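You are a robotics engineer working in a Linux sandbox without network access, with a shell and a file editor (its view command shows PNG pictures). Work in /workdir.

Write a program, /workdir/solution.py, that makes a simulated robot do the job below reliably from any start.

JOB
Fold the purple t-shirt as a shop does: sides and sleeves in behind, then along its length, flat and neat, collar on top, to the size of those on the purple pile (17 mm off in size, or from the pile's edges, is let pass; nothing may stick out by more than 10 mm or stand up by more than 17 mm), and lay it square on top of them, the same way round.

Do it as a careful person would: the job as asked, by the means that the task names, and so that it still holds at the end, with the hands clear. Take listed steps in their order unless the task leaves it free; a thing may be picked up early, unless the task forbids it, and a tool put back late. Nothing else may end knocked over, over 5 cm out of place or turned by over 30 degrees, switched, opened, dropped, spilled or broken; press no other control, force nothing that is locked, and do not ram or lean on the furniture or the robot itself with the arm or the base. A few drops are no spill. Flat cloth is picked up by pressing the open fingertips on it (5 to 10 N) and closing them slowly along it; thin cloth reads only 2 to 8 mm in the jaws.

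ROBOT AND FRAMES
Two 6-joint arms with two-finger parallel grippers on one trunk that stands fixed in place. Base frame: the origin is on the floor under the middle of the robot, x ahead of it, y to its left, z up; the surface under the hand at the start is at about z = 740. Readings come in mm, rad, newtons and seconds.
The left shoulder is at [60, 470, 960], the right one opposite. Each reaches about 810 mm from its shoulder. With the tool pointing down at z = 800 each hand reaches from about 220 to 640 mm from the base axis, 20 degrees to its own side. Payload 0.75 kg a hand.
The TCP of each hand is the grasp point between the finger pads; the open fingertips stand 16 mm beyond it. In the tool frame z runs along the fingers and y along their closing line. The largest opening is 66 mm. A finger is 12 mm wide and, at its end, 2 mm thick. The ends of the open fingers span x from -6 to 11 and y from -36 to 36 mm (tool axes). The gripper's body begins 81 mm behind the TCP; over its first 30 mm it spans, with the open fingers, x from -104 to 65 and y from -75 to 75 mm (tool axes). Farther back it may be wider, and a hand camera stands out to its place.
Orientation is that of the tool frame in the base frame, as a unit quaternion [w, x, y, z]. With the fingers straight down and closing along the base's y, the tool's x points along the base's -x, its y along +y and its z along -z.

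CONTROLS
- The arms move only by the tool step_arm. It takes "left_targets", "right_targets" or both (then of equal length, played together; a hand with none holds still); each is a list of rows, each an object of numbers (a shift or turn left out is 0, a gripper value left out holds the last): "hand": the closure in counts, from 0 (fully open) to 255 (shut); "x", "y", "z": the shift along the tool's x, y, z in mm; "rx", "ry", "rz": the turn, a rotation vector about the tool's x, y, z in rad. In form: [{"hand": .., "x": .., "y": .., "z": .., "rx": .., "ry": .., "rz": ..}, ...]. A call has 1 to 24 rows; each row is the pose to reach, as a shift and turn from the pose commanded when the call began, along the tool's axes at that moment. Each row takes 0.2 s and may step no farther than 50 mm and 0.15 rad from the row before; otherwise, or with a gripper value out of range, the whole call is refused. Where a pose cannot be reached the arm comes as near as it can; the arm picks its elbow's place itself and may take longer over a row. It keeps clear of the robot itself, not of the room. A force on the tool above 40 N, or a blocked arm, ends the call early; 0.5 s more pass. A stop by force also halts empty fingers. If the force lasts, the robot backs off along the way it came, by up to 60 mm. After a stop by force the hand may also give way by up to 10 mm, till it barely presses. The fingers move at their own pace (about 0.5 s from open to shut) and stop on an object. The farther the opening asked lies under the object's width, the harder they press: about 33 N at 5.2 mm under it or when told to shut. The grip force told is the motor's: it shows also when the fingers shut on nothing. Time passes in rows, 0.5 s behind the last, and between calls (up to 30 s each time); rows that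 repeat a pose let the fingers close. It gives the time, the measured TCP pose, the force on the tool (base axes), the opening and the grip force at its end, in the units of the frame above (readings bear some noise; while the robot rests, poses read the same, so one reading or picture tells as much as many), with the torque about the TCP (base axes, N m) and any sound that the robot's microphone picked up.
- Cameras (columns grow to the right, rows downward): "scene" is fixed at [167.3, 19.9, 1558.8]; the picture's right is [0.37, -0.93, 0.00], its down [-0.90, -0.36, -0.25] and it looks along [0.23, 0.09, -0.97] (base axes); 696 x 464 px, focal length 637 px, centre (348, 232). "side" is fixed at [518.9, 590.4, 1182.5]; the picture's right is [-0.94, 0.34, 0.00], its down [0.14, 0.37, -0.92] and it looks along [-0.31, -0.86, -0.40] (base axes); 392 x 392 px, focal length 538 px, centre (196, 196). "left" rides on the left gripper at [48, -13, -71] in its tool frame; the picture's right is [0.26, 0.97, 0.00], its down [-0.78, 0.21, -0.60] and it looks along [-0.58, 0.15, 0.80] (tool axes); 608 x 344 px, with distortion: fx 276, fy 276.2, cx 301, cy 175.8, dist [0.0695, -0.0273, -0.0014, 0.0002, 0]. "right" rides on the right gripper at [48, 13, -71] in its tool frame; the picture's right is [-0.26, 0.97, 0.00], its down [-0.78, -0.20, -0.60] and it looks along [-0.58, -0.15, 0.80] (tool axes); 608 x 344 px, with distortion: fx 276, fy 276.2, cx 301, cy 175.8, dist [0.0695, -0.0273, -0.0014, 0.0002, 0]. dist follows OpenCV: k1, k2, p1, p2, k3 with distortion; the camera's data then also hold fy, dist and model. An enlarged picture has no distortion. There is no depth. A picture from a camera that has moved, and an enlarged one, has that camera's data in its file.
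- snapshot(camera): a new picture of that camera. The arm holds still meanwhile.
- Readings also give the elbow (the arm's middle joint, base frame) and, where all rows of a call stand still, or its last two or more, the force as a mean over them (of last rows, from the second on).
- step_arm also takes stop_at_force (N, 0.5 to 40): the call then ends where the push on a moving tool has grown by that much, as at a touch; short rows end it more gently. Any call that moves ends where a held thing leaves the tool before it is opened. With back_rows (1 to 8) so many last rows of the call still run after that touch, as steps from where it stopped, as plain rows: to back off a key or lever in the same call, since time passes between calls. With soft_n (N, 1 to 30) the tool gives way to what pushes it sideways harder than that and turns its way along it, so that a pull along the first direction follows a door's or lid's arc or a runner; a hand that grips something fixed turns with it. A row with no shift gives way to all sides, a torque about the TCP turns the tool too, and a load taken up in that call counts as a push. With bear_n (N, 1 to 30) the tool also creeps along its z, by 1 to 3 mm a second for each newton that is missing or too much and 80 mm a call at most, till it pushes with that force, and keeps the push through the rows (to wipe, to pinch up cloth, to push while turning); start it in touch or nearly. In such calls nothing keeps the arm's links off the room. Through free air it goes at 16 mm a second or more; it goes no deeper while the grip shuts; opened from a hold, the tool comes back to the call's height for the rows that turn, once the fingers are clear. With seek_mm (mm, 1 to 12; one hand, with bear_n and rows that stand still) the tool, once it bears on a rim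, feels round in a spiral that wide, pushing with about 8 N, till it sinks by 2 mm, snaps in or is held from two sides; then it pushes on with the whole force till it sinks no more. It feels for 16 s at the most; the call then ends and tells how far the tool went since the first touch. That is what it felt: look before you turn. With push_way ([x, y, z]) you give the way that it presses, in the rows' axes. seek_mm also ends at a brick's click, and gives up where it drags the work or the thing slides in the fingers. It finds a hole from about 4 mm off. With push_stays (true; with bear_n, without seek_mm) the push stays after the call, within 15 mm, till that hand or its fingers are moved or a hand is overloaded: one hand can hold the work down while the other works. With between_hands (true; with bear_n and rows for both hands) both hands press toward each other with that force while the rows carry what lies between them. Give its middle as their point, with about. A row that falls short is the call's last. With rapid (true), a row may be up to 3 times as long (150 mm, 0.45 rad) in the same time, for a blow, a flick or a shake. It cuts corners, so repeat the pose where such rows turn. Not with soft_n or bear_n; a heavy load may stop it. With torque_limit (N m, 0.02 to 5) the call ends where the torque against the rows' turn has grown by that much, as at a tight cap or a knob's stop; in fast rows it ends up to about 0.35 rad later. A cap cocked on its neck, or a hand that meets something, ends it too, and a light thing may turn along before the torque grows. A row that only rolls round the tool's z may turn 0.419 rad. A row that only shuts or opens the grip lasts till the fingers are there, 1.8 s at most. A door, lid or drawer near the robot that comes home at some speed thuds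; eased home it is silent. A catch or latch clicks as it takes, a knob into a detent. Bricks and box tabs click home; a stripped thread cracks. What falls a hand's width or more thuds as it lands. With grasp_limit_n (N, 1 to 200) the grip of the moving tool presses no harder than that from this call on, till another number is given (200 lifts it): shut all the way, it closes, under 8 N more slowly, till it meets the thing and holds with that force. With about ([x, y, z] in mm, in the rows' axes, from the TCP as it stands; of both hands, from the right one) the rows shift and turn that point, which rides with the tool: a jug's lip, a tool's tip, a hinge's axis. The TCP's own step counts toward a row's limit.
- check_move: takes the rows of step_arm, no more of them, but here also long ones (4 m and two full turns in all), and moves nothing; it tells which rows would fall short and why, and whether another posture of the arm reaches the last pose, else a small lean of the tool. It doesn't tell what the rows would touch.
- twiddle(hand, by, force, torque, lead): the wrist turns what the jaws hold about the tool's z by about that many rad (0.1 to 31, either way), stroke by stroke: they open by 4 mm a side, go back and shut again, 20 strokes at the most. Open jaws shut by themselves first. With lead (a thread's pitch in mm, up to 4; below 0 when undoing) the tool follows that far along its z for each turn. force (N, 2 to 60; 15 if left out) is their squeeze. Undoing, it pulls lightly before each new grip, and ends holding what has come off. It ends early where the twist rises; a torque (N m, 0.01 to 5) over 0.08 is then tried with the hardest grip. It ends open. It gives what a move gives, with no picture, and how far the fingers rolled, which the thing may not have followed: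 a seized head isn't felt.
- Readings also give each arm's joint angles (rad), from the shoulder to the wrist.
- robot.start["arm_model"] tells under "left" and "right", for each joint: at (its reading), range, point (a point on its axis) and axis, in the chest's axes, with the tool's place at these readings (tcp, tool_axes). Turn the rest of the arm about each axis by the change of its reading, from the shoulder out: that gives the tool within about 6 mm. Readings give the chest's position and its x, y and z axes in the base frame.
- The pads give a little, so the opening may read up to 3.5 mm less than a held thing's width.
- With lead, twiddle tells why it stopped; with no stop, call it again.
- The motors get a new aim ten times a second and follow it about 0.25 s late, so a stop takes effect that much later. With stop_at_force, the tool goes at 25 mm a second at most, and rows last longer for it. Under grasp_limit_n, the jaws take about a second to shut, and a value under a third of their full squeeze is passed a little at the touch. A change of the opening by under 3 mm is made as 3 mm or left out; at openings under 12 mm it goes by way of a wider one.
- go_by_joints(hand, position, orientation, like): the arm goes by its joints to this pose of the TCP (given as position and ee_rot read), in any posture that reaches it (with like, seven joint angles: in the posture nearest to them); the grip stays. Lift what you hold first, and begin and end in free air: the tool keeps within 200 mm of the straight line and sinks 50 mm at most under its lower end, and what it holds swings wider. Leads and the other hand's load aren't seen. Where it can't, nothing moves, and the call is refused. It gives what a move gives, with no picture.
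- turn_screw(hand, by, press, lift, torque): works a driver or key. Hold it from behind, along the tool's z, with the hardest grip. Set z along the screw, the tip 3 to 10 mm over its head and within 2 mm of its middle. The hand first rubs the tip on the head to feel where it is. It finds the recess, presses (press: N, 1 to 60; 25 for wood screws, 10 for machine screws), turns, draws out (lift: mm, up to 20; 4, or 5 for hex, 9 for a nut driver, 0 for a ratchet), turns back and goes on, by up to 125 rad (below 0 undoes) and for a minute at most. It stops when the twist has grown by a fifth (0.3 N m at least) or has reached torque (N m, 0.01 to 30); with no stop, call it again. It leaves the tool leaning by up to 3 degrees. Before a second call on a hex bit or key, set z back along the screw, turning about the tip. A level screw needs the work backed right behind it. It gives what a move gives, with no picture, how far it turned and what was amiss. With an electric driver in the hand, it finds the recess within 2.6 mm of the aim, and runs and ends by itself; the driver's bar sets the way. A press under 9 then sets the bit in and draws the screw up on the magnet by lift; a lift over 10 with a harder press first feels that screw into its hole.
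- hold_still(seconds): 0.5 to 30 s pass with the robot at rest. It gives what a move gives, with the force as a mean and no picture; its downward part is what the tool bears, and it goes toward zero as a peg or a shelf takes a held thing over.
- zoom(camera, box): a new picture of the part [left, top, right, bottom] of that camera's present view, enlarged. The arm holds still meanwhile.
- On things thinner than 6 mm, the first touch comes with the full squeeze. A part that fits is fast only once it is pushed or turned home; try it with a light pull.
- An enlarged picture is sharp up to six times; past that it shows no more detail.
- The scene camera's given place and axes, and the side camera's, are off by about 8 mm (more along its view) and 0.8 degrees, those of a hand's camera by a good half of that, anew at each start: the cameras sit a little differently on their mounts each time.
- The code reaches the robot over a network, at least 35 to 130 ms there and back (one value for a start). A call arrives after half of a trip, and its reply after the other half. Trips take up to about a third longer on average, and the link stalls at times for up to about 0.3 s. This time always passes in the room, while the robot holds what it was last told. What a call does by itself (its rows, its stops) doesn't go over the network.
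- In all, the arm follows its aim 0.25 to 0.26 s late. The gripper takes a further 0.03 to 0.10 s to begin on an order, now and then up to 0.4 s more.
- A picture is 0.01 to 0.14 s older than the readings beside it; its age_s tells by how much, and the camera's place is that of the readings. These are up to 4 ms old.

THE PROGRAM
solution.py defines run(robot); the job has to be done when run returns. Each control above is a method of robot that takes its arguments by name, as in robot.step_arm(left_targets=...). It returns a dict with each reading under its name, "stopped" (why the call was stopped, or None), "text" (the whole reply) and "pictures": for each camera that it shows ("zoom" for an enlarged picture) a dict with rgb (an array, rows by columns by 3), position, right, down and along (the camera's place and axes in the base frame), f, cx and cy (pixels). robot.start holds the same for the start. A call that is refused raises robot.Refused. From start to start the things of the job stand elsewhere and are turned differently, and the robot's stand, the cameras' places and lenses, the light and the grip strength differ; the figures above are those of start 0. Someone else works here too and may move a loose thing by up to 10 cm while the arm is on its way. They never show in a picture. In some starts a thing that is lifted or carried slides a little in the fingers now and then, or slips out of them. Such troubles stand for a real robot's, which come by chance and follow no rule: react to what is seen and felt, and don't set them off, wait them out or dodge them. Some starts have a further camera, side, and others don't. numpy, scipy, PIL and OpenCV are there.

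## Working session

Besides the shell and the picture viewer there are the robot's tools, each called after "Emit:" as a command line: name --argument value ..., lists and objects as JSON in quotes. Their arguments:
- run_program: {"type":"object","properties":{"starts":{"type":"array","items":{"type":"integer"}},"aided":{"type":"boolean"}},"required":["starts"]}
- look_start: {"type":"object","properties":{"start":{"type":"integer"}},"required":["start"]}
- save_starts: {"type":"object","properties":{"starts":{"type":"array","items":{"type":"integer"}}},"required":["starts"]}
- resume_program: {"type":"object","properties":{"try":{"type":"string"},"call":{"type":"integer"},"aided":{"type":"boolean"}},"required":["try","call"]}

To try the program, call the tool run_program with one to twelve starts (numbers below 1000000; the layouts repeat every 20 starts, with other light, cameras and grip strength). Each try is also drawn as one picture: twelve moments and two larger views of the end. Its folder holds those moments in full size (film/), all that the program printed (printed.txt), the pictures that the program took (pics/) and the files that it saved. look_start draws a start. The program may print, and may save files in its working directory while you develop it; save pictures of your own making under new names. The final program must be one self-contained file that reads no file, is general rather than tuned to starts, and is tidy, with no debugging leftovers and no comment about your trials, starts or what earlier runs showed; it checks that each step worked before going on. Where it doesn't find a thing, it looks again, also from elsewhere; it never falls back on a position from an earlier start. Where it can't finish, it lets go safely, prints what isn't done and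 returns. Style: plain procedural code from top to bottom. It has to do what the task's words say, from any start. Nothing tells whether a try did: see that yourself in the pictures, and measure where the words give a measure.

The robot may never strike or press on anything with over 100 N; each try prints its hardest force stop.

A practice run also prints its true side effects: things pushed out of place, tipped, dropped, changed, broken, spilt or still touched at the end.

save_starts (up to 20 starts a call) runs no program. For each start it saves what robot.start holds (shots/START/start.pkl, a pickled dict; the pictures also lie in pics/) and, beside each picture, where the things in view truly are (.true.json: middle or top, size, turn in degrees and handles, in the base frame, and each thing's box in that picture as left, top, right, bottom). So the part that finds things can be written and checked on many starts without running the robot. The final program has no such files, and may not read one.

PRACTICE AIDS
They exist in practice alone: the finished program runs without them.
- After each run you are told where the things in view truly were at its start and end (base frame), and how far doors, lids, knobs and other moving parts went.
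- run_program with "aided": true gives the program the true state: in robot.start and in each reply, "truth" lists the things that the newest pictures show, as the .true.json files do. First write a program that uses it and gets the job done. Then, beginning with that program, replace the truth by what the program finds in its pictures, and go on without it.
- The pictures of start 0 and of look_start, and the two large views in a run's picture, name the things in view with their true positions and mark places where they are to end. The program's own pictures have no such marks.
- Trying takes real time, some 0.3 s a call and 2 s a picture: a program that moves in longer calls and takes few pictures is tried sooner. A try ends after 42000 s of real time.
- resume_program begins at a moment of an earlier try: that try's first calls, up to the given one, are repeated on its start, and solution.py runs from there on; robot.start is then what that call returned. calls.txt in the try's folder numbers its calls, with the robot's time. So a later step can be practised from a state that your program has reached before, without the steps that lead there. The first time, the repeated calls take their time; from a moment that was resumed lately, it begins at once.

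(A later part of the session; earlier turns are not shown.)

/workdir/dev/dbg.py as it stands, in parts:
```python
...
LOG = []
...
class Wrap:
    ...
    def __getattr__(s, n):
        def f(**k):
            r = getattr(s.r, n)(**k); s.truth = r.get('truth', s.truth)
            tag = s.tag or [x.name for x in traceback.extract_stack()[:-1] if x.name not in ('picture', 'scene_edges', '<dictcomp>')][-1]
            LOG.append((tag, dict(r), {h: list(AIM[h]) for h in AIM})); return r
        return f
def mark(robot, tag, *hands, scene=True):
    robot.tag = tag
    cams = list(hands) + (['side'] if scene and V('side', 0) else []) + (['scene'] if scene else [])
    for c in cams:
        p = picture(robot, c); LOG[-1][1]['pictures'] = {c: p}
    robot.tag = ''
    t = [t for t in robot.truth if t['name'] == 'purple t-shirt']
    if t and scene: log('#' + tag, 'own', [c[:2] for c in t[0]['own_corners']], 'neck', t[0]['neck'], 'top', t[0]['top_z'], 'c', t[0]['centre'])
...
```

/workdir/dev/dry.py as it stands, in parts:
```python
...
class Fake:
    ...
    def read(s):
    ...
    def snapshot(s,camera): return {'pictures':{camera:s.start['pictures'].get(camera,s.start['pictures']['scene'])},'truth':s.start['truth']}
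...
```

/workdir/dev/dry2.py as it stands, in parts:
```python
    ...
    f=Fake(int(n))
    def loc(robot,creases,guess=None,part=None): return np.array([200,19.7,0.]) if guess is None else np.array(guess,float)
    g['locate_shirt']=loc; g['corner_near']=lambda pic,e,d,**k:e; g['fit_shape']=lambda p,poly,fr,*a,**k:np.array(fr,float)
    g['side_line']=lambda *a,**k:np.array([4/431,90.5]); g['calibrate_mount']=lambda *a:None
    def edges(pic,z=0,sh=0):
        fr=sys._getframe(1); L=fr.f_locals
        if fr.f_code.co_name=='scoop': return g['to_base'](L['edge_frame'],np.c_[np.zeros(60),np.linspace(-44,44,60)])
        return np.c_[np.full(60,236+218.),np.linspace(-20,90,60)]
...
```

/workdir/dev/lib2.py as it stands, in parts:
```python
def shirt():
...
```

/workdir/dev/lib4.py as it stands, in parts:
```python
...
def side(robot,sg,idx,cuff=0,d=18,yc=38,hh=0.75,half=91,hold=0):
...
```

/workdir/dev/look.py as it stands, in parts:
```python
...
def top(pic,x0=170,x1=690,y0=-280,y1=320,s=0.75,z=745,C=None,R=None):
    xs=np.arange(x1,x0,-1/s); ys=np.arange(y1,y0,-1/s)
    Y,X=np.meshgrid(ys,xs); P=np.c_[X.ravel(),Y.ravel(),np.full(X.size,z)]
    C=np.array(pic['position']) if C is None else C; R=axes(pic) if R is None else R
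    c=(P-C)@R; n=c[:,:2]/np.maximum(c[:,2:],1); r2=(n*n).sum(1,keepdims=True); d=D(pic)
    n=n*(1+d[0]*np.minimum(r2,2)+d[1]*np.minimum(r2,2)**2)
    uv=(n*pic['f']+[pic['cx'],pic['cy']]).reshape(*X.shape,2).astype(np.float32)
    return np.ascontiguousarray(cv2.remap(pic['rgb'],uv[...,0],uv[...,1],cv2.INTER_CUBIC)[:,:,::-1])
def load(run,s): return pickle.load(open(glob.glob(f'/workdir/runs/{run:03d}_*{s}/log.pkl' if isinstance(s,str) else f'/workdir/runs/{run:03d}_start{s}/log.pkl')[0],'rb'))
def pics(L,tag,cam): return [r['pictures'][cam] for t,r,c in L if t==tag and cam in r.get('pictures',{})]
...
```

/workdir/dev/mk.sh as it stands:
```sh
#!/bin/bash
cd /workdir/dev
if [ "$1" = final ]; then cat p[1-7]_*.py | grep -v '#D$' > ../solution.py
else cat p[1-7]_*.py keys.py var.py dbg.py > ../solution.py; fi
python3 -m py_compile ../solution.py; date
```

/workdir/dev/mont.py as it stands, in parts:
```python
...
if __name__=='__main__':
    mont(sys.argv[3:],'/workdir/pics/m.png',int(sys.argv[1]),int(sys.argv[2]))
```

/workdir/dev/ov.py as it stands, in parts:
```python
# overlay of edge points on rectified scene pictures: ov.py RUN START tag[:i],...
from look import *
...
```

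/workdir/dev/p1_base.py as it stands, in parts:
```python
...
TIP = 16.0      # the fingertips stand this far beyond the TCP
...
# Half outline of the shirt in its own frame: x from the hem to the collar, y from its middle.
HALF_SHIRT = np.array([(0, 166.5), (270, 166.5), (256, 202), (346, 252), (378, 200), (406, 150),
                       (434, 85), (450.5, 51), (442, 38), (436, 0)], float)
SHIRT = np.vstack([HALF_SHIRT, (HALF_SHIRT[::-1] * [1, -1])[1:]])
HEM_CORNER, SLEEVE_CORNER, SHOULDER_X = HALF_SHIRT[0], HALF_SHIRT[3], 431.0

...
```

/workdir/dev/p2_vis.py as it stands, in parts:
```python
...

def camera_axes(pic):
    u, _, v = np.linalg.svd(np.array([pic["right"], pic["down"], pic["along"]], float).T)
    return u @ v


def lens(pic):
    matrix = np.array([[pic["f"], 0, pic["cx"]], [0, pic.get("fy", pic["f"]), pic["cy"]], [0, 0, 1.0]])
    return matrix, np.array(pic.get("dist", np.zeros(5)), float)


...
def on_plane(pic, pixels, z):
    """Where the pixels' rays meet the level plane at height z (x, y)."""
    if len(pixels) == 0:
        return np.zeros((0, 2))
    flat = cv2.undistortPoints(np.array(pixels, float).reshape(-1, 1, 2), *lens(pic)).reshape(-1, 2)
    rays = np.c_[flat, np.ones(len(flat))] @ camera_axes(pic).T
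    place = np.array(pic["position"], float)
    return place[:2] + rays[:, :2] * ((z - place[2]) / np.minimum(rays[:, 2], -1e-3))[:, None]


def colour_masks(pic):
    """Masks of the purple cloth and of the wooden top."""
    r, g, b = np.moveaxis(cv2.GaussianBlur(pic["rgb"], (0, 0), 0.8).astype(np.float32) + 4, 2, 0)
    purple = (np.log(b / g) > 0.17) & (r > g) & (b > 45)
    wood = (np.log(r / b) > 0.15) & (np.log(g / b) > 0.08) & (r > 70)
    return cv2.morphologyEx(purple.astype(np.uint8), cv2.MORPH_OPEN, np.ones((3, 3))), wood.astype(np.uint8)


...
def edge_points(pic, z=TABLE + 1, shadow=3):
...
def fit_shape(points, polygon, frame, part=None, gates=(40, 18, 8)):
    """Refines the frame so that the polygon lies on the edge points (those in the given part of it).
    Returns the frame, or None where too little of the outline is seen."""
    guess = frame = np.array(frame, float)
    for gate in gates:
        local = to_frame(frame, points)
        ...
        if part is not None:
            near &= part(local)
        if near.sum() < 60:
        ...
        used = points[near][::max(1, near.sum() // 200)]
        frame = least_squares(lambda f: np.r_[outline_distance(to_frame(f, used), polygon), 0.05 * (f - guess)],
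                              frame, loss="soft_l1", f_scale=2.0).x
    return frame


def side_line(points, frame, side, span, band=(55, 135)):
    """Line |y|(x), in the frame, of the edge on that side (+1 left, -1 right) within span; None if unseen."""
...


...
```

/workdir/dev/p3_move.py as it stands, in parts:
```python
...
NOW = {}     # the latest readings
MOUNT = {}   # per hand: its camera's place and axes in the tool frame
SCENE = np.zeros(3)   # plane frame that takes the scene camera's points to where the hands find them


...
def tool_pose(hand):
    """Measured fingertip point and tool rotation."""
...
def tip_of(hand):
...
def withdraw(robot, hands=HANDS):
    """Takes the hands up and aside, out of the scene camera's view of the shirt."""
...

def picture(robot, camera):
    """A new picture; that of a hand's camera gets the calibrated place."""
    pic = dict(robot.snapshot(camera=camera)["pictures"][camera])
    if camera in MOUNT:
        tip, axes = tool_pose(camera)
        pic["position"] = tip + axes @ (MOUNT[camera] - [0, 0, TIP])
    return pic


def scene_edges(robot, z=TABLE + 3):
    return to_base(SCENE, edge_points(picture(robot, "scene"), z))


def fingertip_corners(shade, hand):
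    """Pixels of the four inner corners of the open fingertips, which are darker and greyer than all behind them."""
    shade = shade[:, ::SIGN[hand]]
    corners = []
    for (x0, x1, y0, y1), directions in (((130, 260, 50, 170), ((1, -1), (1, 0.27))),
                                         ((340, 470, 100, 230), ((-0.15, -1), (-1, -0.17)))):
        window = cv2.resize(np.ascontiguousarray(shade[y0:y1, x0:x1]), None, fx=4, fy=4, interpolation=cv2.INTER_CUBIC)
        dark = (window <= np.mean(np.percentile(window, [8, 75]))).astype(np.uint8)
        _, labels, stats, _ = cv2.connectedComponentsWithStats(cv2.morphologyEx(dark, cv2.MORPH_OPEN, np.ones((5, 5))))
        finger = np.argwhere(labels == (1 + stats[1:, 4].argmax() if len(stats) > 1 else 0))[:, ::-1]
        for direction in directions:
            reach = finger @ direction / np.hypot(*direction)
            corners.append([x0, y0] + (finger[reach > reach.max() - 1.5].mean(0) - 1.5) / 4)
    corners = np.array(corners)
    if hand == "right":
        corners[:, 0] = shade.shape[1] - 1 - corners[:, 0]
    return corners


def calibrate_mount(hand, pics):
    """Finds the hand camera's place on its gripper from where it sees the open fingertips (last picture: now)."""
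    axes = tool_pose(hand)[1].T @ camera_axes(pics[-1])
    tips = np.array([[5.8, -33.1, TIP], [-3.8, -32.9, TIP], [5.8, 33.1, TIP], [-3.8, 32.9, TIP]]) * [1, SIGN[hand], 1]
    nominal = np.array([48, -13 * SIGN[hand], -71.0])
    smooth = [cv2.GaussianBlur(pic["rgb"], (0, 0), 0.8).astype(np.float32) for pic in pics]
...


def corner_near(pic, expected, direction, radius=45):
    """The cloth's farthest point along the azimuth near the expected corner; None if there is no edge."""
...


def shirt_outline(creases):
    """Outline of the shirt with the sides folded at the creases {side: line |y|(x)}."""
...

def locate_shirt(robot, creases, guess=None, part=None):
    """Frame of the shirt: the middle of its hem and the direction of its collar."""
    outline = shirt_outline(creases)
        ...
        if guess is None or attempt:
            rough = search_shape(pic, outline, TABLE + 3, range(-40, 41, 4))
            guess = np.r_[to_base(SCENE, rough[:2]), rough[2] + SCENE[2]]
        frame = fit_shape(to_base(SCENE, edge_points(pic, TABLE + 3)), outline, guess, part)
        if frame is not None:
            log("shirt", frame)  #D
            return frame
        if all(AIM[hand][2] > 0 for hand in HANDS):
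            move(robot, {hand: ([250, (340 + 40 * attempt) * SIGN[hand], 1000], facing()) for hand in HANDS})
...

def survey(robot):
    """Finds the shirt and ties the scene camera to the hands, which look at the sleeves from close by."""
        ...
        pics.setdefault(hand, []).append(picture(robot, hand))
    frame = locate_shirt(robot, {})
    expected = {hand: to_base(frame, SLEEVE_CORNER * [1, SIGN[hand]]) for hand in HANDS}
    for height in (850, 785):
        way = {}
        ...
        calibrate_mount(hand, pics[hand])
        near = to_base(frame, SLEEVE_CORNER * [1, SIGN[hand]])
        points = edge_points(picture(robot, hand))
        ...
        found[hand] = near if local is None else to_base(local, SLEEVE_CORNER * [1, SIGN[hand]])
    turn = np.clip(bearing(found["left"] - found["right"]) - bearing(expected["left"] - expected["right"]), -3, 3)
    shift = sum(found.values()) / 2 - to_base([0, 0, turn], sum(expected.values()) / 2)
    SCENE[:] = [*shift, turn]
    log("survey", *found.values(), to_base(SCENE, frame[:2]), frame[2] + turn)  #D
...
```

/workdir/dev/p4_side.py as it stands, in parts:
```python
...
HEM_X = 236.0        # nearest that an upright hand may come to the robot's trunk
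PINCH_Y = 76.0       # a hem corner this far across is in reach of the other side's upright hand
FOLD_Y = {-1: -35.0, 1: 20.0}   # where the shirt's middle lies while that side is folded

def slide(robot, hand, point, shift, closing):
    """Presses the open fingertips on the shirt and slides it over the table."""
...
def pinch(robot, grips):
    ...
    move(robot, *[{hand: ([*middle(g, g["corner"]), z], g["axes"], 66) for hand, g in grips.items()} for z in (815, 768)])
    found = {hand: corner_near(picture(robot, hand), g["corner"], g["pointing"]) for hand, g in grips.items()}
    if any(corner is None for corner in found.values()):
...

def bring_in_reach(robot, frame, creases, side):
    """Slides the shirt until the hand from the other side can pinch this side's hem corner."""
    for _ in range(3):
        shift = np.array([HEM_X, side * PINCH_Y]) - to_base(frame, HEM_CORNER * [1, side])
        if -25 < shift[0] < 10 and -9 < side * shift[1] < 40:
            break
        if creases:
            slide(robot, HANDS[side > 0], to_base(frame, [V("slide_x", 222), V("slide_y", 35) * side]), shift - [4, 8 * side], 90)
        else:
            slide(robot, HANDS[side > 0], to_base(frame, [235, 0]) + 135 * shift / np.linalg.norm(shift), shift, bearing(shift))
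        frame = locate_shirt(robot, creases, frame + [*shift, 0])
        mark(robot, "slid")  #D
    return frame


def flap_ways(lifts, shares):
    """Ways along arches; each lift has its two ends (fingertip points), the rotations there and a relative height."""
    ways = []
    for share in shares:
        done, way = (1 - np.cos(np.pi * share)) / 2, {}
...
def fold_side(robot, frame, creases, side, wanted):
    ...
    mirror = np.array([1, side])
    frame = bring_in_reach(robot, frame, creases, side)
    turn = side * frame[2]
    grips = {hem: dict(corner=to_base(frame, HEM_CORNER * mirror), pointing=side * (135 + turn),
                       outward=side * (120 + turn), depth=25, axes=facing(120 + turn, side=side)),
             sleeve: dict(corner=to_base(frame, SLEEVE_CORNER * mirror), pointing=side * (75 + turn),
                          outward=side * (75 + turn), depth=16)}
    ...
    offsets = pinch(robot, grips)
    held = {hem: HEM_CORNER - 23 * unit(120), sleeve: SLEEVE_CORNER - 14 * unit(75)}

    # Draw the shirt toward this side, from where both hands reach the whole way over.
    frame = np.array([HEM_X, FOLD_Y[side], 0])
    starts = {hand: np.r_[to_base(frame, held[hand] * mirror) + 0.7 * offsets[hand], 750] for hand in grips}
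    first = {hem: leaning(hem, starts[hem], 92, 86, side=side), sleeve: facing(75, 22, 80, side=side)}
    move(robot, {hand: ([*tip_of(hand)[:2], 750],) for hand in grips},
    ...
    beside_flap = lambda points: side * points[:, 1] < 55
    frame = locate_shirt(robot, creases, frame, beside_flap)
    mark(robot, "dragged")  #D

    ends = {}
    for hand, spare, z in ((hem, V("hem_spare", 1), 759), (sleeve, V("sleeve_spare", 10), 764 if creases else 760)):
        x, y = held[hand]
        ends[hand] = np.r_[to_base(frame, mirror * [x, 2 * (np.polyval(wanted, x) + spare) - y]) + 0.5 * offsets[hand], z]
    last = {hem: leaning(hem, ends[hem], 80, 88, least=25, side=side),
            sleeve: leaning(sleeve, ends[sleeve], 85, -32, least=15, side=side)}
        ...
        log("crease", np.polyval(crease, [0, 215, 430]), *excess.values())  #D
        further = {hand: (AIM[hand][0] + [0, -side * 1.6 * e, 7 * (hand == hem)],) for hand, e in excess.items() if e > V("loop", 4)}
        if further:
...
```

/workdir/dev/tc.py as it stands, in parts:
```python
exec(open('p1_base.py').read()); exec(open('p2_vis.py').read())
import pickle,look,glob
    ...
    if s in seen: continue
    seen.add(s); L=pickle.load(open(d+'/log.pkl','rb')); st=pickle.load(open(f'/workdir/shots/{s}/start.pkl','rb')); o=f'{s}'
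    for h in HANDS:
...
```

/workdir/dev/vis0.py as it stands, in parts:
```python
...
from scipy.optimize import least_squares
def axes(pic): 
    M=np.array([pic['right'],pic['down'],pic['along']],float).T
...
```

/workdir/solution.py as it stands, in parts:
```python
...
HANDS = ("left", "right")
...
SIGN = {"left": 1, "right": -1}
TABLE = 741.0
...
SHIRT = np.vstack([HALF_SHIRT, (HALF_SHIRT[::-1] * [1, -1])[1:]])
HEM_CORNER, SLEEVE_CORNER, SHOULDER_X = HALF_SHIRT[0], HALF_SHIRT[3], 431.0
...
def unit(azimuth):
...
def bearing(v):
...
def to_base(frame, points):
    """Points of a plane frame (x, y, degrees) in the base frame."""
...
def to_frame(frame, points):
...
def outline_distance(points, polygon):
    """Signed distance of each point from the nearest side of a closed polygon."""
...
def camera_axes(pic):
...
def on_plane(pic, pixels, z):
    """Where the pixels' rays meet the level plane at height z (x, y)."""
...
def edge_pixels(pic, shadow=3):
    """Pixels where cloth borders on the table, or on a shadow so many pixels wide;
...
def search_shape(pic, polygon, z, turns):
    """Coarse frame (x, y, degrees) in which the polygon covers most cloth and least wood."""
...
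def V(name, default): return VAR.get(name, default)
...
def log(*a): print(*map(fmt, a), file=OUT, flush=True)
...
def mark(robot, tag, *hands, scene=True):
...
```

```bash
cd /workdir/dev
python3 - <<'E'
s=open('p2_vis.py').read()
s=s.replace("    wood = (np.log(r / b) > 0.15) & (np.log(g / b) > 0.08) & (r > 70)\n","    wood = (np.log(r / b) > np.where(r > 70, 0.15, 0.3)) & (np.log(g / b) > 0.08) & (r > 40)\n")
s=s.replace('''        frame = least_squares(lambda f: np.r_[outline_distance(to_frame(f, used), polygon), 0.05 * (f - guess)],
                              frame, loss="soft_l1", f_scale=2.0).x
''','''        frame = frame + least_squares(
            lambda step: np.r_[outline_distance(to_frame(frame + step, used), polygon), 0.05 * (frame + step - guess)],
            np.zeros(3), loss="soft_l1", f_scale=2.0).x
''')
s=s.replace('''def side_line(''','''def corner_near(points, expected, direction, radius=45):
    """The edge point farthest along the azimuth near the expected corner; None if there is no edge."""
    points = points[np.linalg.norm(points - expected, axis=1) < radius]
    if len(points) < 10:
        return None
    reach = points @ unit(direction)
    log("corner", points[reach > reach.max() - 2].mean(0) - expected)  #D
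    return points[reach > reach.max() - 2].mean(0)


def side_line(''')
open('p2_vis.py','w').write(s)

s=open('p3_move.py').read()
a=s.index("def corner_near"); b=s.index("def shirt_outline")
s=s[:a]+s[b:]
s=s.replace('''    """Frame of the shirt: the middle of its hem and the direction of its collar."""''','''    """Frame of the shirt (the middle of its hem and the direction of its collar) and the edge points seen."""''')
s=s.replace('''        frame = fit_shape(to_base(SCENE, edge_points(pic, TABLE + 3)), outline, guess, part)
        if frame is not None:
            log("shirt", frame)  #D
            return frame
''','''        points = to_base(SCENE, edge_points(pic, TABLE + 3))
        frame = fit_shape(points, outline, guess, part)
        if frame is not None:
            log("shirt", frame)  #D
            return frame, points
''')
s=s.replace('''    frame = locate_shirt(robot, {})
    expected = {hand: to_base(frame, SLEEVE_CORNER * [1, SIGN[hand]]) for hand in HANDS}
''','''    frame, points = locate_shirt(robot, {})
    expected = {hand: shirt_corners(points, frame, side)[1] for hand, side in SIGN.items()}
''')
a=s.index("        near = to_base(frame, SLEEVE"); b=s.index("    turn = np.clip(bearing(found")
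s=s[:a]+'''        corner = corner_near(edge_points(picture(robot, hand)), expected[hand], frame[2] + 75 * SIGN[hand], 55)
        found[hand] = expected[hand] if corner is None else corner
'''+s[b:]
s=s.replace('''def survey(robot):''','''def shirt_corners(points, frame, side):
    """Corner of the hem and of the sleeve on that side: as seen, or else where the frame puts them."""
    corners = []
    for corner, direction in ((HEM_CORNER, 135), (SLEEVE_CORNER, 75)):
        expected = to_base(frame, corner * [1, side])
        seen = corner_near(points, expected, frame[2] + side * direction, 40)
        corners.append(expected if seen is None else seen)
    return corners


def survey(robot):''')
open('p3_move.py','w').write(s)

s=open('p4_side.py').read()
s=s.replace('corner_near(picture(robot, hand), g["corner"], g["pointing"]) for hand, g in grips.items()}','corner_near(edge_points(picture(robot, hand)), g["corner"], g["pointing"])\n             for hand, g in grips.items()}')
a=s.index("def bring_in_reach"); b=s.index("def flap_ways")
s=s[:a]+'''def bring_in_reach(robot, frame, creases, side):
    """Slides the shirt until the hand from the other side can pinch this side's hem corner.
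    Returns the shirt's frame and the corners of its hem and sleeve on this side."""
    for slides in range(4):
        frame, points = locate_shirt(robot, creases, frame)
        corners = shirt_corners(points, frame, side)
        shift = np.array([HEM_X, side * PINCH_Y]) - corners[0]
        if (-28 < shift[0] < 10 and -10 < side * shift[1] < 40) or slides == 3:
            return frame, corners
        if creases:
            flap = to_base(frame, [V("slide_x", 225), side * (50 - np.polyval(creases[-side], 225))])
            slide(robot, HANDS[side > 0], flap, shift, 90 + frame[2])
        else:
            slide(robot, HANDS[side > 0], to_base(frame, [235, 0]) + 135 * shift / np.linalg.norm(shift), shift, bearing(shift))
        frame = frame + [*shift, 0]
        mark(robot, "slid")  #D


'''+s[b:]
s=s.replace("    frame = bring_in_reach(robot, frame, creases, side)","    frame, corners = bring_in_reach(robot, frame, creases, side)")
s=s.replace("corner=to_base(frame, HEM_CORNER * mirror)","corner=corners[0]").replace("corner=to_base(frame, SLEEVE_CORNER * mirror)","corner=corners[1]")
s=s.replace('''    frame = np.array([HEM_X, FOLD_Y[side], 0])
''','''    frame = np.array([HEM_X + 4 * (not creases), FOLD_Y[side] - 7 * side, 1.1 * side])
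''')
s=s.replace("    frame = locate_shirt(robot, creases, frame, beside_flap)\n    mark(robot, \"dragged\")","    frame, _ = locate_shirt(robot, creases, frame, beside_flap)\n    mark(robot, \"dragged\")")
s=s.replace('''        ends[hand] = np.r_[to_base(frame, mirror * [x, 2 * (np.polyval(wanted, x) + spare) - y]) + 0.5 * offsets[hand], z]
''','''        now = tip_of(hand)[:2]
        across = side * (2 * (np.polyval(wanted, x) + spare) - y) - to_frame(frame, now - 0.5 * offsets[hand])[1]
        ends[hand] = np.r_[now + across * unit(frame[2] + 90), z]
''')
s=s.replace('''    frame = locate_shirt(robot, creases, frame, beside_flap)
    crease = side_line(scene_edges(robot, TABLE + 5), frame, side, (10, 420))
    mark(robot, "side")''','''    frame, points = locate_shirt(robot, creases, frame, beside_flap)
    crease = side_line(points, frame, side, (10, 420))
    mark(robot, "side")''')
s=s.replace('V("loop", 4)','V("loop", 99)').replace("PINCH_Y = 76.0","PINCH_Y = 74.0")
open('p4_side.py','w').write(s)
s=open('dry2.py').read()
s=s.replace("return np.array([200,19.7,0.]) if guess is None else np.array(guess,float)","return (np.array([200,19.7,0.]) if guess is None else np.array(guess,float)),None")
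s=s.replace("lambda pic,e,d,**k:e","lambda pic,e,*a,**k:e")
open('dry2.py','w').write(s)
E
cat > var.py <<'E'
VARIANTS = {0: {}, 1: dict(pin=0, nudge_az=90, slide_x=190), 3: dict(hem_depth=26, nudge_az=180), 6: dict(arch=0.7, nudge_az=-90, depth=18, from_hem=26),
            7: dict(hem_depth=24, arch=0.9, nudge_turn=6, drag=45), 16: dict(hem_depth=14, depth=36, lay_tilt=70, nudge_az=90),
            9: dict(from_hem=44, drag=8, nudge_az=-90, nudge_z=-3, slide_x=190), 10: dict(spread=7, pin=0, nudge_turn=-6, nudge_z=6)}
E
./mk.sh; python3 dry2.py 0 9 2>&1 | tail -40
cat > /tmp/a.py <<'E'
import sys,os; sys.path.insert(0,'/workdir/dev'); os.chdir('/tmp')
from look import load,pics
import numpy as np
g={}; exec(open('/workdir/solution.py').read(),g)
g['log']=lambda *a:print(*map(g['fmt'],a))
L=load(14,3); p=pics(L,'side','scene')[1]
pts=g['edge_points'](p,746); fr=np.array([197.7,2.7,2.7]); print(g['end_of'](pts,fr,(-40,50),(0,75)))
for s in (0,3,16):
    L=load(14,s)
    for h in ('left','right'):
        p=pics(L,'survey',h)[-1]; g['corner_near'](g['edge_points'](p),np.array([546,20+252*g['SIGN'][h]]),75*g['SIGN'][h],55)
    p=pics(L,'locate_shirt','scene')[0]; pts=g['edge_points'](p,744)
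    fr=g['fit_shape'](pts,g['SHIRT'],g['search_shape'](p,g['SHIRT'],744,range(-40,41,4))); print(fr); g['shirt_corners'](pts,fr,1); g['shirt_corners'](pts,fr,-1)
E
python3 /tmp/a.py
```

```text
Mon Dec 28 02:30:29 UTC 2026
start 0
  call 12 run>fold_side>pinch left to [240. -68. 728.] err 0 jmargin 0.18 wrist 567 q6 1.18 clear -4
  call 25 run>fold_side>pinch right to [240.  67. 728.] err 0 jmargin 0.18 wrist 567 q6 1.18 clear -4
  call 26 run>fold_side>pinch right to [243.  61. 728.] err 0 jmargin 0.18 wrist 566 q6 1.16 clear -3
  call 37 run>fold_length>draw_out right to [666. -35. 787.] err 1 jmargin 0.00 wrist 569 q6 0.32 clear 17
 time 128 calls 59
start 9
  call 12 run>fold_side>pinch left to [240. -68. 728.] err 0 jmargin 0.18 wrist 567 q6 1.18 clear -4
  call 25 run>fold_side>pinch right to [240.  67. 728.] err 0 jmargin 0.18 wrist 567 q6 1.18 clear -4
  call 26 run>fold_side>pinch right to [243.  61. 728.] err 0 jmargin 0.18 wrist 566 q6 1.16 clear -3
 time 127 calls 59
10.80004894879009
corner [-5.3, -0.8]
corner [-3.6, 0.9]
[216.7231516   35.86359082   0.48826117]
corner [1.9, -2.0]
corner [-3.3, 7.8]
corner [0.9, 0.7]
corner [-6.7, -6.8]
corner [-13.4, 8.3]
corner [-6.2, -13.2]
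[189.60526807  29.46956426  -0.77517879]
corner [4.1, -4.3]
corner [-5.5, 6.4]
corner [7.9, 0.5]
corner [-5.0, -1.4]
corner [-12.4, 10.3]
corner [-4.4, -8.0]
[1.98277295e+02 2.75139243e+01 4.15124257e-02]
corner [8.8, -6.4]
corner [-2.5, 2.5]
corner [9.8, 2.9]
corner [-2.9, -1.9]
```

```bash
cd /workdir/dev; cat > /tmp/a.py <<'E'
import sys,os; sys.path.insert(0,'/workdir/dev'); os.chdir('/tmp')
from look import load,pics
import numpy as np, pickle
from scipy.optimize import least_squares
from scipy.spatial.transform import Rotation as Rot
g={}; exec(open('/workdir/solution.py').read(),g); g['log']=lambda *a:None
globals().update({k:v for k,v in g.items() if not k.startswith('__')})
def moved(pic,step):
    axes=Rot.from_rotvec(np.radians(step[3:6])).as_matrix()@camera_axes(pic)
    return dict(pic,position=np.array(pic['position'])+step[:3],right=axes[:,0],down=axes[:,1],along=axes[:,2])
def calib(pic,frame,bias):
    px=edge_pixels(pic); d=outline_distance(to_frame(frame,on_plane(pic,px,743)),SHIRT)
    px=px[np.abs(d)<14]; px=px[::max(1,len(px)//300)]
    def res(s):
        pts=on_plane(moved(pic,s),px,743)
        return np.r_[outline_distance(to_frame(frame+s[6:],pts),SHIRT)-bias, s[:6]/[8,8,12,1,1,1]*2]
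    f=least_squares(res,np.zeros(9),loss='soft_l1',f_scale=2.0)
    return f.x,f.fun[:-6]
print('sign inside',outline_distance(np.array([[100,0.]]),SHIRT))
for bias in (0,-1,-2):
  E=[]
  for s in (0,1,3,6,7,9,10,16):
    L=load(14,s)
    p=pics(L,'locate_shirt','scene')[0]; pts=edge_points(p,743)
    fr=fit_shape(pts,SHIRT,search_shape(p,SHIRT,744,range(-40,41,4)))
    r0=outline_distance(to_frame(fr,pts),SHIRT); r0=r0[np.abs(r0)<14]
    x,r=calib(p,fr,bias); f2=fr+x[6:]
    q=moved(p,x); pts2=edge_points(q,743)
    c=[to_frame(f2,k)-t*[1,sd] for sd in (1,-1) for k,t in zip(shirt_corners(pts2,f2,sd),(HEM_CORNER,SLEEVE_CORNER))]
    # later frame
    p1=moved(pics(L,'slid','scene')[0],x); tr=[t for tag,rr,_ in L if tag=='move' for t in rr.get('truth',[])]
    print(bias,s,'rms',r0.std().round(2),r.std().round(2),r.mean().round(2),x[:6].round(1),f2.round(1),np.round(c,0).tolist())
E
python3 /tmp/a.py
```

```text
sign inside [-100.]
0 0 rms 2.93 2.95 0.97 [ 0.  -0.  -3.4 -0.9  0.2  0. ] [212.7  22.3   0.5] [[3.0, -2.0], [-5.0, 6.0], [2.0, 2.0], [-6.0, -6.0]]
0 1 rms 3.28 2.78 0.85 [-0.   0.  17.6  0.5  0.4 -0. ] [2.132e+02 2.960e+01 2.000e-01] [[2.0, -1.0], [-5.0, 7.0], [2.0, 1.0], [-6.0, -6.0]]
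0 3 rms 3.23 2.78 0.86 [-0.  -0.   5.1 -1.  -0.5 -0. ] [ 2.018e+02  1.320e+01 -2.000e-01] [[2.0, -1.0], [-5.0, 7.0], [2.0, 1.0], [-5.0, -7.0]]
0 6 rms 3.08 2.76 0.83 [-0.  -0.   9.6 -0.2 -0.1  0. ] [209.1  21.4   1.1] [[2.0, -1.0], [-5.0, 6.0], [2.0, 2.0], [-4.0, -6.0]]
0 7 rms 3.21 2.81 0.86 [ 0.   0.   7.3  0.2 -0.5  0. ] [2.029e+02 2.390e+01 1.000e-01] [[2.0, -1.0], [-5.0, 7.0], [1.0, 2.0], [-5.0, -6.0]]
0 9 rms 3.03 2.86 0.9 [-0.  -0.   2.2 -0.2 -0.6  0. ] [199.6  22.4  -0.5] [[3.0, -1.0], [-4.0, 7.0], [3.0, 1.0], [-6.0, -6.0]]
0 10 rms 3.12 2.85 0.91 [ 0.  -0.  -2.7 -0.5 -0.8  0. ] [199.1  15.4  -0.6] [[2.0, -2.0], [-5.0, 6.0], [11.0, 1.0], [-5.0, -7.0]]
0 16 rms 2.8 2.11 -0.1 [ 0.  -0.  19.4 -1.   3.2 -0. ] [149.2   9.9   0.4] [[14.0, -2.0], [-2.0, 2.0], [13.0, 1.0], [-2.0, -3.0]]
-1 0 rms 2.93 3.09 1.04 [-0.   0.  -8.8 -0.9 -0.  -0. ] [214.2  22.7   0.5] [[4.0, -3.0], [-6.0, 5.0], [3.0, 3.0], [-6.0, -5.0]]
-1 1 rms 3.28 2.88 0.92 [-0.   0.  12.   0.5  0.2 -0. ] [2.136e+02 3.020e+01 2.000e-01] [[3.0, -2.0], [-5.0, 5.0], [3.0, 2.0], [-7.0, -5.0]]
-1 3 rms 3.23 2.9 0.94 [ 0.   0.  -0.2 -1.  -0.7 -0. ] [ 2.027e+02  1.260e+01 -2.000e-01] [[2.0, -3.0], [-6.0, 5.0], [3.0, 2.0], [-6.0, -5.0]]
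-1 6 rms 3.08 2.86 0.92 [ 0.   0.   4.4 -0.2 -0.2  0. ] [208.9  21.5   1.1] [[3.0, -2.0], [-6.0, 5.0], [3.0, 3.0], [-5.0, -5.0]]
-1 7 rms 3.21 2.92 0.95 [-0.  -0.   2.1  0.2 -0.7 -0. ] [2.033e+02 2.380e+01 1.000e-01] [[3.0, -2.0], [-6.0, 6.0], [2.0, 3.0], [-6.0, -5.0]]
-1 9 rms 3.03 2.99 0.99 [ 0.  -0.  -3.  -0.2 -0.8  0. ] [201.   22.7  -0.5] [[4.0, -2.0], [-5.0, 5.0], [4.0, 2.0], [-6.0, -5.0]]
-1 10 rms 3.12 2.96 1.0 [-0.   0.  -7.6 -0.5 -0.9  0. ] [199.1  14.3  -0.5] [[3.0, -3.0], [-6.0, 5.0], [12.0, 2.0], [-6.0, -5.0]]
-1 16 rms 2.8 2.02 -0.08 [ 0.   0.  15.4 -1.1  3.5 -0. ] [142.4   9.4   0.5] [[16.0, -2.0], [-2.0, -0.0], [15.0, 1.0], [-1.0, -1.0]]
-2 0 rms 2.93 3.25 1.13 [  0.   -0.  -14.   -0.9  -0.2  -0. ] [215.2  22.5   0.5] [[5.0, -4.0], [-7.0, 3.0], [4.0, 4.0], [-7.0, -4.0]]
-2 1 rms 3.28 3.02 1.0 [ 0.   0.   6.3  0.5  0.  -0. ] [2.141e+02 3.030e+01 2.000e-01] [[4.0, -4.0], [-6.0, 4.0], [4.0, 3.0], [-7.0, -4.0]]
-2 3 rms 3.23 3.05 1.02 [ 0.  -0.  -5.6 -1.  -0.9 -0. ] [ 2.037e+02  1.240e+01 -2.000e-01] [[3.0, -4.0], [-6.0, 4.0], [4.0, 3.0], [-6.0, -4.0]]
-2 6 rms 3.08 3.0 0.99 [-0.  -0.  -1.1 -0.2 -0.3 -0. ] [208.9  21.8   1.1] [[4.0, -3.0], [-6.0, 3.0], [4.0, 4.0], [-6.0, -3.0]]
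-2 7 rms 3.21 3.07 1.02 [ 0.   0.  -3.4  0.1 -0.8 -0. ] [2.042e+02 2.360e+01 1.000e-01] [[4.0, -3.0], [-7.0, 4.0], [4.0, 4.0], [-6.0, -4.0]]
-2 9 rms 3.03 3.15 1.07 [-0.  -0.  -8.5 -0.2 -1.   0. ] [202.9  23.1  -0.5] [[5.0, -3.0], [-5.0, 4.0], [5.0, 3.0], [-7.0, -4.0]]
-2 10 rms 3.12 3.11 1.09 [  0.    0.  -12.6  -0.6  -1.    0. ] [199.1  13.2  -0.5] [[5.0, -4.0], [-6.0, 3.0], [13.0, 3.0], [-6.0, -4.0]]
-2 16 rms 2.8 1.95 -0.06 [23.7  4.1 11.6 -1.1  3.8  0.1] [158.8  13.9   0.5] [[18.0, -3.0], [-2.0, -2.0], [18.0, 2.0], [-1.0, 1.0]]
```

```bash
cd /workdir/dev; cat > /tmp/b.py <<'E'
exec(open('/tmp/a.py').read().split("print('sign")[0])
import cv2
A=[]
P=[pics(load(14,s),'locate_shirt','scene')[0] for s in (0,1,3,6,7,9,10,16)]+[pickle.load(open(f'/workdir/shots/{s}/start.pkl','rb'))['pictures']['scene'] for s in range(20)]
S=[]
for p in P:
    pts=edge_points(p,742); fr=fit_shape(pts,SHIRT,search_shape(p,SHIRT,744,range(-12,13,4)))
    if fr is None: continue
    x,r=calib(p,fr,0); S.append(x[:6])
    q=to_frame(fr+x[6:],edge_points(moved(p,x),742)); q=q[np.abs(outline_distance(q,SHIRT))<20]; q[:,1]=abs(q[:,1]); A.append(q)
print(np.median(S,0).round(2),len(S))
A=np.vstack(A); sc=3.0
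im=np.full((int(300*sc),int(500*sc),3),255,np.uint8)
f=lambda p:(int((p[0]+20)*sc),int((285-p[1])*sc))
for k in range(0,480,10): cv2.line(im,f((k,0)),f((k,280)),(200,200,200) if k%50 else (120,120,120))
for k in range(0,281,10): cv2.line(im,f((-10,k)),f((470,k)),(200,200,200) if k%50 else (120,120,120))
for p in A: im[f(p)[::-1]]=(255,0,0)
for a,b in zip(HALF_SHIRT,HALF_SHIRT[1:]): cv2.line(im,f(a),f(b),(0,0,255))
cv2.imwrite('/workdir/pics/m.png',im); np.save('/tmp/A.npy',A)
E
python3 /tmp/b.py
```

```text
[-0.   -0.    7.25 -0.35 -0.07 -0.  ] 28
```

View /workdir/pics/m.png

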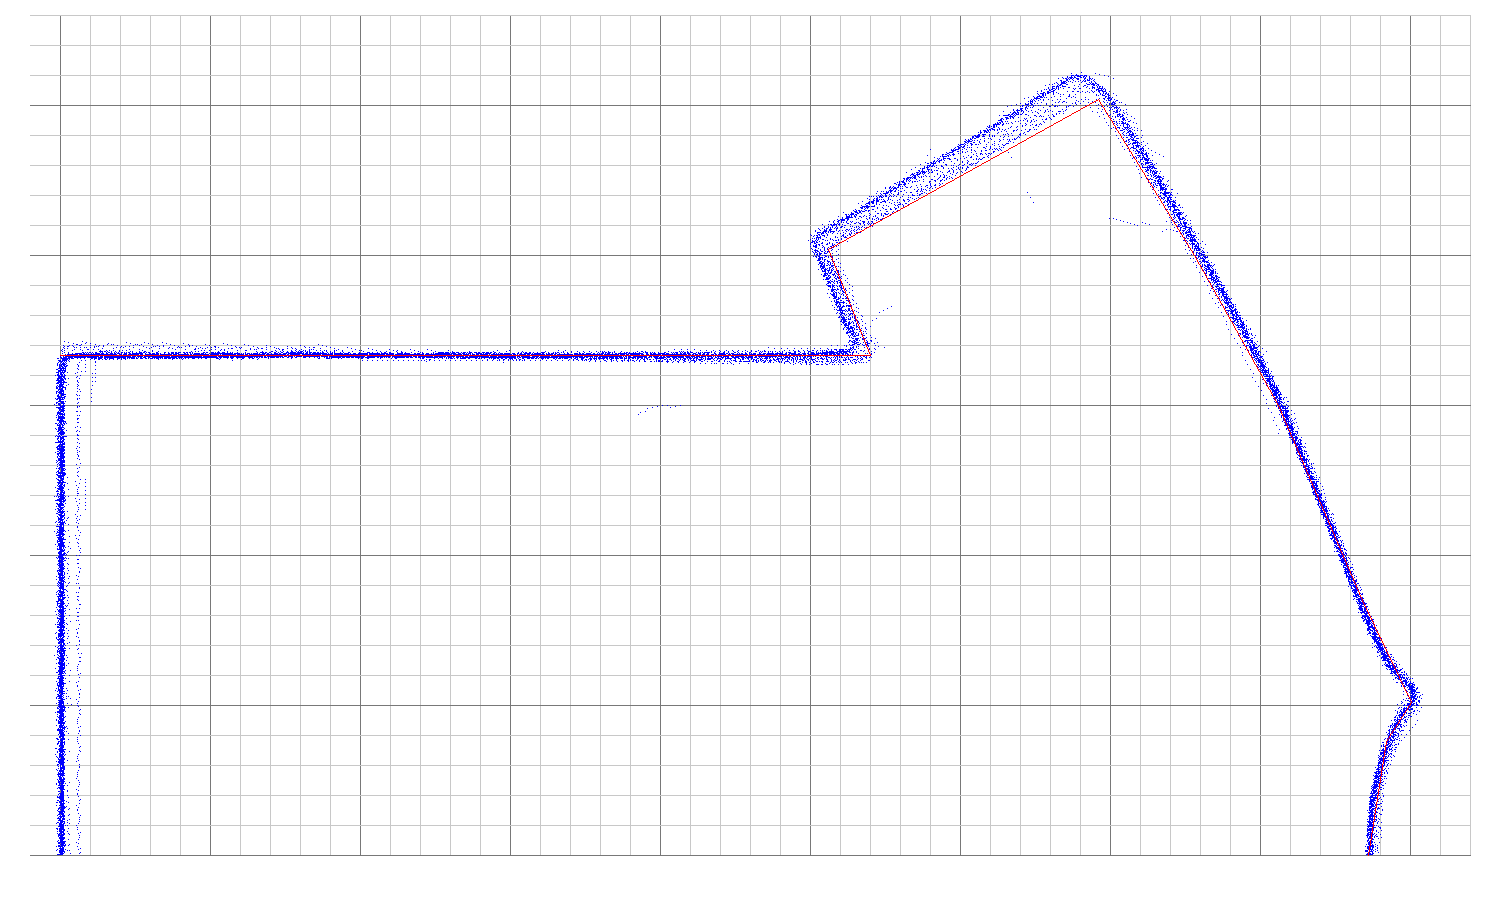

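```bash
cd /workdir/dev; cat > /tmp/b.py <<'E'
exec(open('/tmp/a.py').read().split("print('sign")[0])
import cv2
P=[pics(load(14,s),'locate_shirt','scene')[0] for s in (0,1,3,6,7,9,10,16)]+[pickle.load(open(f'/workdir/shots/{s}/start.pkl','rb'))['pictures']['scene'] for s in range(20)]
H=np.array([(0,166.5),(263.5,166.5),(249,204.5),(336,259),(346,252),(403,155),(438,67),(449,52),(439,38),(434,12),(434,0)],float)
full=lambda H:np.vstack([H,(H[::-1]*[1,-1])[1:]])
F=[]
for p in P:
    pts=edge_points(p,742); F.append(fit_shape(pts,full(H),search_shape(p,full(H),744,range(-12,13,4))))
for it in range(3):
    SHIRT=full(H); A=[];S=[];R=[]
    for p,fr in zip(P,F):
        x,r=calib(p,fr,-0.8); S.append(x[:6]); R.append(np.median(abs(r)))
        q=to_frame(fr+x[6:],edge_points(moved(p,x),742)); q=q[np.abs(outline_distance(q,SHIRT))<8]; A.append(q)
    A=np.vstack(A)[::12]; free=[1,2,3,5,6,7,8,9]
    def mk(d):
        K=H.copy(); K[free]+=d.reshape(-1,2); K[1,1]=166.5; K[9,0]=434; return K
    d=least_squares(lambda d:np.r_[outline_distance(A,full(mk(d)))+0.8,0.3*d],np.zeros(2*len(free)),loss='soft_l1').x
    H=mk(d); print(np.median(S,0).round(2),np.std(S,0).round(2),np.round(R,1)); print(H.round(1).tolist())
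E
python3 /tmp/b.py
```

```text
[-0.   -0.    3.86 -0.23  0.35  0.  ] [0.   0.   8.78 0.51 0.64 0.  ] [0.4 0.4 0.4 0.4 0.4 0.4 0.4 0.4 0.3 0.4 0.4 0.3 0.4 0.4 0.4 0.4 0.4 0.4
 0.3 0.4 0.3 0.4 0.4 0.4 0.4 0.4 0.4 0.4]
[[0.0, 166.5], [263.7, 166.5], [248.5, 204.5], [337.4, 260.0], [346.0, 252.0], [396.8, 169.4], [438.7, 66.2], [449.8, 52.9], [440.3, 37.7], [434.0, 11.9], [434.0, 0.0]]
[ 0.    0.    3.82 -0.26  0.23  0.  ] [0.   0.   8.75 0.44 0.58 0.  ] [0.4 0.4 0.4 0.4 0.4 0.4 0.4 0.4 0.3 0.4 0.3 0.3 0.3 0.4 0.4 0.3 0.3 0.4
 0.3 0.4 0.3 0.3 0.4 0.4 0.4 0.4 0.4 0.4]
[[0.0, 166.5], [263.8, 166.5], [248.6, 204.6], [339.2, 261.2], [346.0, 252.0], [395.6, 173.2], [439.3, 65.9], [450.3, 53.2], [440.6, 37.4], [434.0, 9.6], [434.0, 0.0]]
[-0.    0.    3.79 -0.27  0.11  0.  ] [0.   0.   8.69 0.42 0.57 0.  ] [0.4 0.4 0.4 0.4 0.4 0.4 0.3 0.4 0.3 0.4 0.4 0.3 0.4 0.4 0.4 0.3 0.4 0.4
 0.3 0.4 0.3 0.4 0.4 0.4 0.4 0.4 0.4 0.4]
[[0.0, 166.5], [263.9, 166.5], [248.8, 204.8], [339.9, 261.6], [346.0, 252.0], [395.4, 174.7], [439.9, 65.9], [450.8, 53.2], [441.0, 37.2], [434.0, 7.4], [434.0, 0.0]]
```

```bash
cd /workdir/dev; grep -n "def axes" -A4 vis0.py; python3 - <<'E'
s=open('p1_base.py').read()
a=s.index("HALF_SHIRT = "); b=s.index("SHIRT = np.vstack")
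s=s[:a]+'''HALF_SHIRT = np.array([(0, 166.5), (264, 166.5), (249, 204.5), (338, 260.5), (346, 252), (396, 172),
                       (439, 66), (450.5, 53), (440.5, 37.5), (434, 10), (434, 0)], float)
'''+s[b:]
s=s.replace("HALF_SHIRT[0], HALF_SHIRT[3], 431.0","HALF_SHIRT[0], HALF_SHIRT[3], 429.0")
open('p1_base.py','w').write(s)

s=open('p2_vis.py').read()
a=s.index("def camera_axes"); b=s.index("def lens")
s=s[:a]+s[b:]
s=s.replace('''    rays = np.c_[flat, np.ones(len(flat))] @ camera_axes(pic).T
    place = np.array(pic["position"], float)
''','''    rays, place = np.c_[flat, np.ones(len(flat))] @ pic["axes"].T, pic["place"]
''')
open('p2_vis.py','w').write(s)

s=open('p3_move.py').read()
s=s.replace('''MOUNT = {}   # per hand: its camera's place and axes in the tool frame
SCENE = np.zeros(3)   # plane frame that takes the scene camera's points to where the hands find them
''','''MOUNT = {}   # per hand: its camera's place in the tool frame
SCENE = {}   # the scene camera's calibrated place and axes
''')
a=s.index("def picture("); b=s.index("def fingertip_corners")
s=s[:a]+'''def picture(robot, camera):
    """A new picture, with the camera's place and axes as far as they are calibrated."""
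    pic = dict(robot.snapshot(camera=camera)["pictures"][camera])
    u, _, v = np.linalg.svd(np.array([pic["right"], pic["down"], pic["along"]], float).T)
    pic.update(place=np.array(pic["position"], float), axes=u @ v)
    if camera == "scene":
        pic.update(SCENE)
    elif camera in MOUNT:
        tip, axes = tool_pose(camera)
        pic["place"] = tip + axes @ (MOUNT[camera] - [0, 0, TIP])
    return pic


def scene_edges(robot, z):
    return edge_points(picture(robot, "scene"), z)


def calibrate_scene(pic, frame):
    """Finds the scene camera's height and lean from the outline of the flat shirt. Returns the shirt's frame."""
    def camera(step):
        return dict(place=pic["place"] + [0, 0, step[0]],
                    axes=Rot.from_rotvec([*step[1:3], 0], degrees=True).as_matrix() @ pic["axes"])

    def misfit(step):
        points = to_frame(frame + step[3:], on_plane({**pic, **camera(step)}, pixels, TABLE + 1))
        return np.r_[outline_distance(points, SHIRT) + 0.8, step[:3] * [0.15, 2, 2]]

    pixels = edge_pixels(pic)
    pixels = pixels[np.abs(outline_distance(to_frame(frame, on_plane(pic, pixels, TABLE + 1)), SHIRT)) < 10]
    pixels = pixels[::max(1, len(pixels) // 300)]
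    step = least_squares(misfit, np.zeros(6), loss="soft_l1").x
    SCENE.update(camera(step))
    log("scene", step)  #D
    return frame + step[3:]


'''+s[b:]
s=s.replace("axes = tool_pose(hand)[1].T @ camera_axes(pics[-1])",'axes = tool_pose(hand)[1].T @ pics[-1]["axes"]')
s=s.replace('''            rough = search_shape(pic, outline, TABLE + 3, range(-40, 41, 4))
            guess = np.r_[to_base(SCENE, rough[:2]), rough[2] + SCENE[2]]
        points = to_base(SCENE, edge_points(pic, TABLE + 3))
''','''            guess = search_shape(pic, outline, TABLE + 2, range(-40, 41, 4))
        points = edge_points(pic, TABLE + 2)
''')
s=s.replace('''    frame, points = locate_shirt(robot, {})
    expected = {hand: shirt_corners(points, frame, side)[1] for hand, side in SIGN.items()}
''','''    frame, _ = locate_shirt(robot, {})
    frame = calibrate_scene(picture(robot, "scene"), frame)
    expected = {hand: to_base(frame, SLEEVE_CORNER * [1, side]) for hand, side in SIGN.items()}
''')
a=s.index("    SCENE[:] = [*shift, turn]")
s=s[:a]+'''    tie = np.r_[shift, turn]
    SCENE.update(place=np.r_[to_base(tie, SCENE["place"][:2]), SCENE["place"][2]],
                 axes=Rot.from_euler("z", turn, degrees=True).as_matrix() @ SCENE["axes"])
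    log("survey", *found.values(), to_base(tie, frame[:2]), frame[2] + turn)  #D
    withdraw(robot)
    return np.r_[to_base(tie, frame[:2]), frame[2] + turn]
'''
open('p3_move.py','w').write(s)
s=open('p4_side.py').read()
s=s.replace("sleeve: SLEEVE_CORNER - 14 * unit(75)}","sleeve: SLEEVE_CORNER - 14 * unit(75)}")
s=s.replace('V("sleeve_spare", 10)','V("sleeve_spare", 13)')
s=s.replace("FOLD_Y = {-1: -35.0, 1: 20.0}","FOLD_Y = {-1: -33.0, 1: 20.0}")
s=s.replace("    starts = {hand: np.r_[to_base(frame, held[hand] * mirror) + 0.7 * offsets[hand], 750] for hand in grips}","    starts = {hand: np.r_[to_base(frame, held[hand] * mirror) + 0.7 * offsets[hand], 750] for hand in grips}\n    log('starts', *starts.values())  #D")
open('p4_side.py','w').write(s)
s=open('vis0.py').read()
import re
s=s.replace("def axes(","def axes(p): return p['axes'] if 'axes' in p else axes0(p)\ndef axes0(",1)
open('vis0.py','w').write(s)
s=open('look.py').read()
s=s.replace("C=np.array(pic['position'])","C=np.array(pic.get('place',pic['position']))")
s+='''def fix(p):
    p=dict(p)
    if 'axes' not in p: p.update(axes=axes0(p),place=np.array(p['position'],float))
    return p
'''
open('look.py','w').write(s)
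s=open('dbg.py').read()
s=s.replace('''def mark(''','''_picture = picture
def picture(robot, camera):
    p = _picture(robot, camera)
    if LOG: LOG[-1][1]['pictures'] = {camera: p}
    return p
def mark(''')
s=s.replace("('picture', 'scene_edges'","('picture', '_picture', 'scene_edges'")
open('dbg.py','w').write(s)
s=open('dry2.py').read()
s=s.replace("    def edges(","    g['calibrate_scene']=lambda p,f:(g['SCENE'].update(place=p['place'],axes=p['axes']),f)[1]\n    def edges(")
open('dry2.py','w').write(s)
E
./mk.sh; python3 dry2.py 0 2>&1 | tail; grep starts /tmp/dry/out.txt; grep -h -B1 -A1 'fold_side>make_up' ../runs/014_start[019]/out.txt | cut -c1-200
```

```text
4:def axes(pic): 
5-    M=np.array([pic['right'],pic['down'],pic['along']],float).T
6-    u,_,v=np.linalg.svd(M); return u@v
7-def K(pic): return np.array([[pic['f'],0,pic['cx']],[0,pic.get('fy',pic['f']),pic['cy']],[0,0,1.]])
8-def D(pic): return np.array(pic.get('dist',np.zeros(5)),float)
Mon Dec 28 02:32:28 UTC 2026
start 0
  call 12 run>fold_side>pinch left to [240. -68. 728.] err 0 jmargin 0.18 wrist 567 q6 1.18 clear -4
  call 25 run>fold_side>pinch right to [240.  67. 728.] err 0 jmargin 0.18 wrist 567 q6 1.18 clear -4
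  call 26 run>fold_side>pinch right to [243.  61. 728.] err 0 jmargin 0.18 wrist 566 q6 1.16 clear -3
  call 37 run>fold_length>draw_out right to [666. -35. 787.] err 1 jmargin 0.00 wrist 569 q6 0.32 clear 17
 time 128 calls 59
starts [248.7, -172.8, 750.0] [569.6, -279.4, 750.0]
starts [244.7, 159.8, 750.0] [565.6, 266.4, 750.0]
  t=27.2 _run_code>fold_side | l [250.6, -188.9, 754.7] e=[3.0, -1.8, 4.7] F=[1, -1, 4] g=1.7 | r [573.3, -266.9, 752.8] e=[-0.3, 7.7, 2.8] F=[2, 1, 2] g=2.0
  t=28.0 fold_side>make_up | l [248.9, -185.7, 747.6] e=[4.3, -0.3, -2.4] F=[4, -11, -1] g=1.7 | r [570.5, -272.7, 747.0] e=[-3.4, 9.6, -3.0] F=[16, 11, 1] g=2.0
shirt [226.3, -42.2, 2.5]
--
  t=26.7 _run_code>fold_side | l [260.4, -177.3, 746.8] e=[4.9, 3.6, -3.2] F=[-4, 14, 5] g=2.1 | r [576.9, -272.0, 751.0] e=[-0.0, 4.9, 1.0] F=[0, 0, 2] g=1.8
  t=27.5 fold_side>make_up | l [257.7, -180.9, 747.7] e=[7.1, 3.5, -2.3] F=[-6, 18, 5] g=2.1 | r [573.6, -277.3, 746.1] e=[-3.3, 4.5, -3.9] F=[13, 7, 1] g=1.8
shirt [228.5, -43.6, 2.1]
--
  t=27.3 _run_code>fold_side | l [260.2, -182.1, 749.4] e=[7.4, 0.9, -0.6] F=[0, -1, 4] g=2.2 | r [577.4, -269.1, 753.2] e=[1.0, 6.1, 3.2] F=[-5, -2, 4] g=2.0
  t=28.1 fold_side>make_up | l [256.3, -182.3, 745.0] e=[10.9, 1.5, -5.0] F=[9, -18, 0] g=2.2 | r [574.0, -275.5, 746.0] e=[-1.5, 5.8, -4.0] F=[13, 7, -1] g=2.0
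shirt [229.6, -42.3, 2.0]
```

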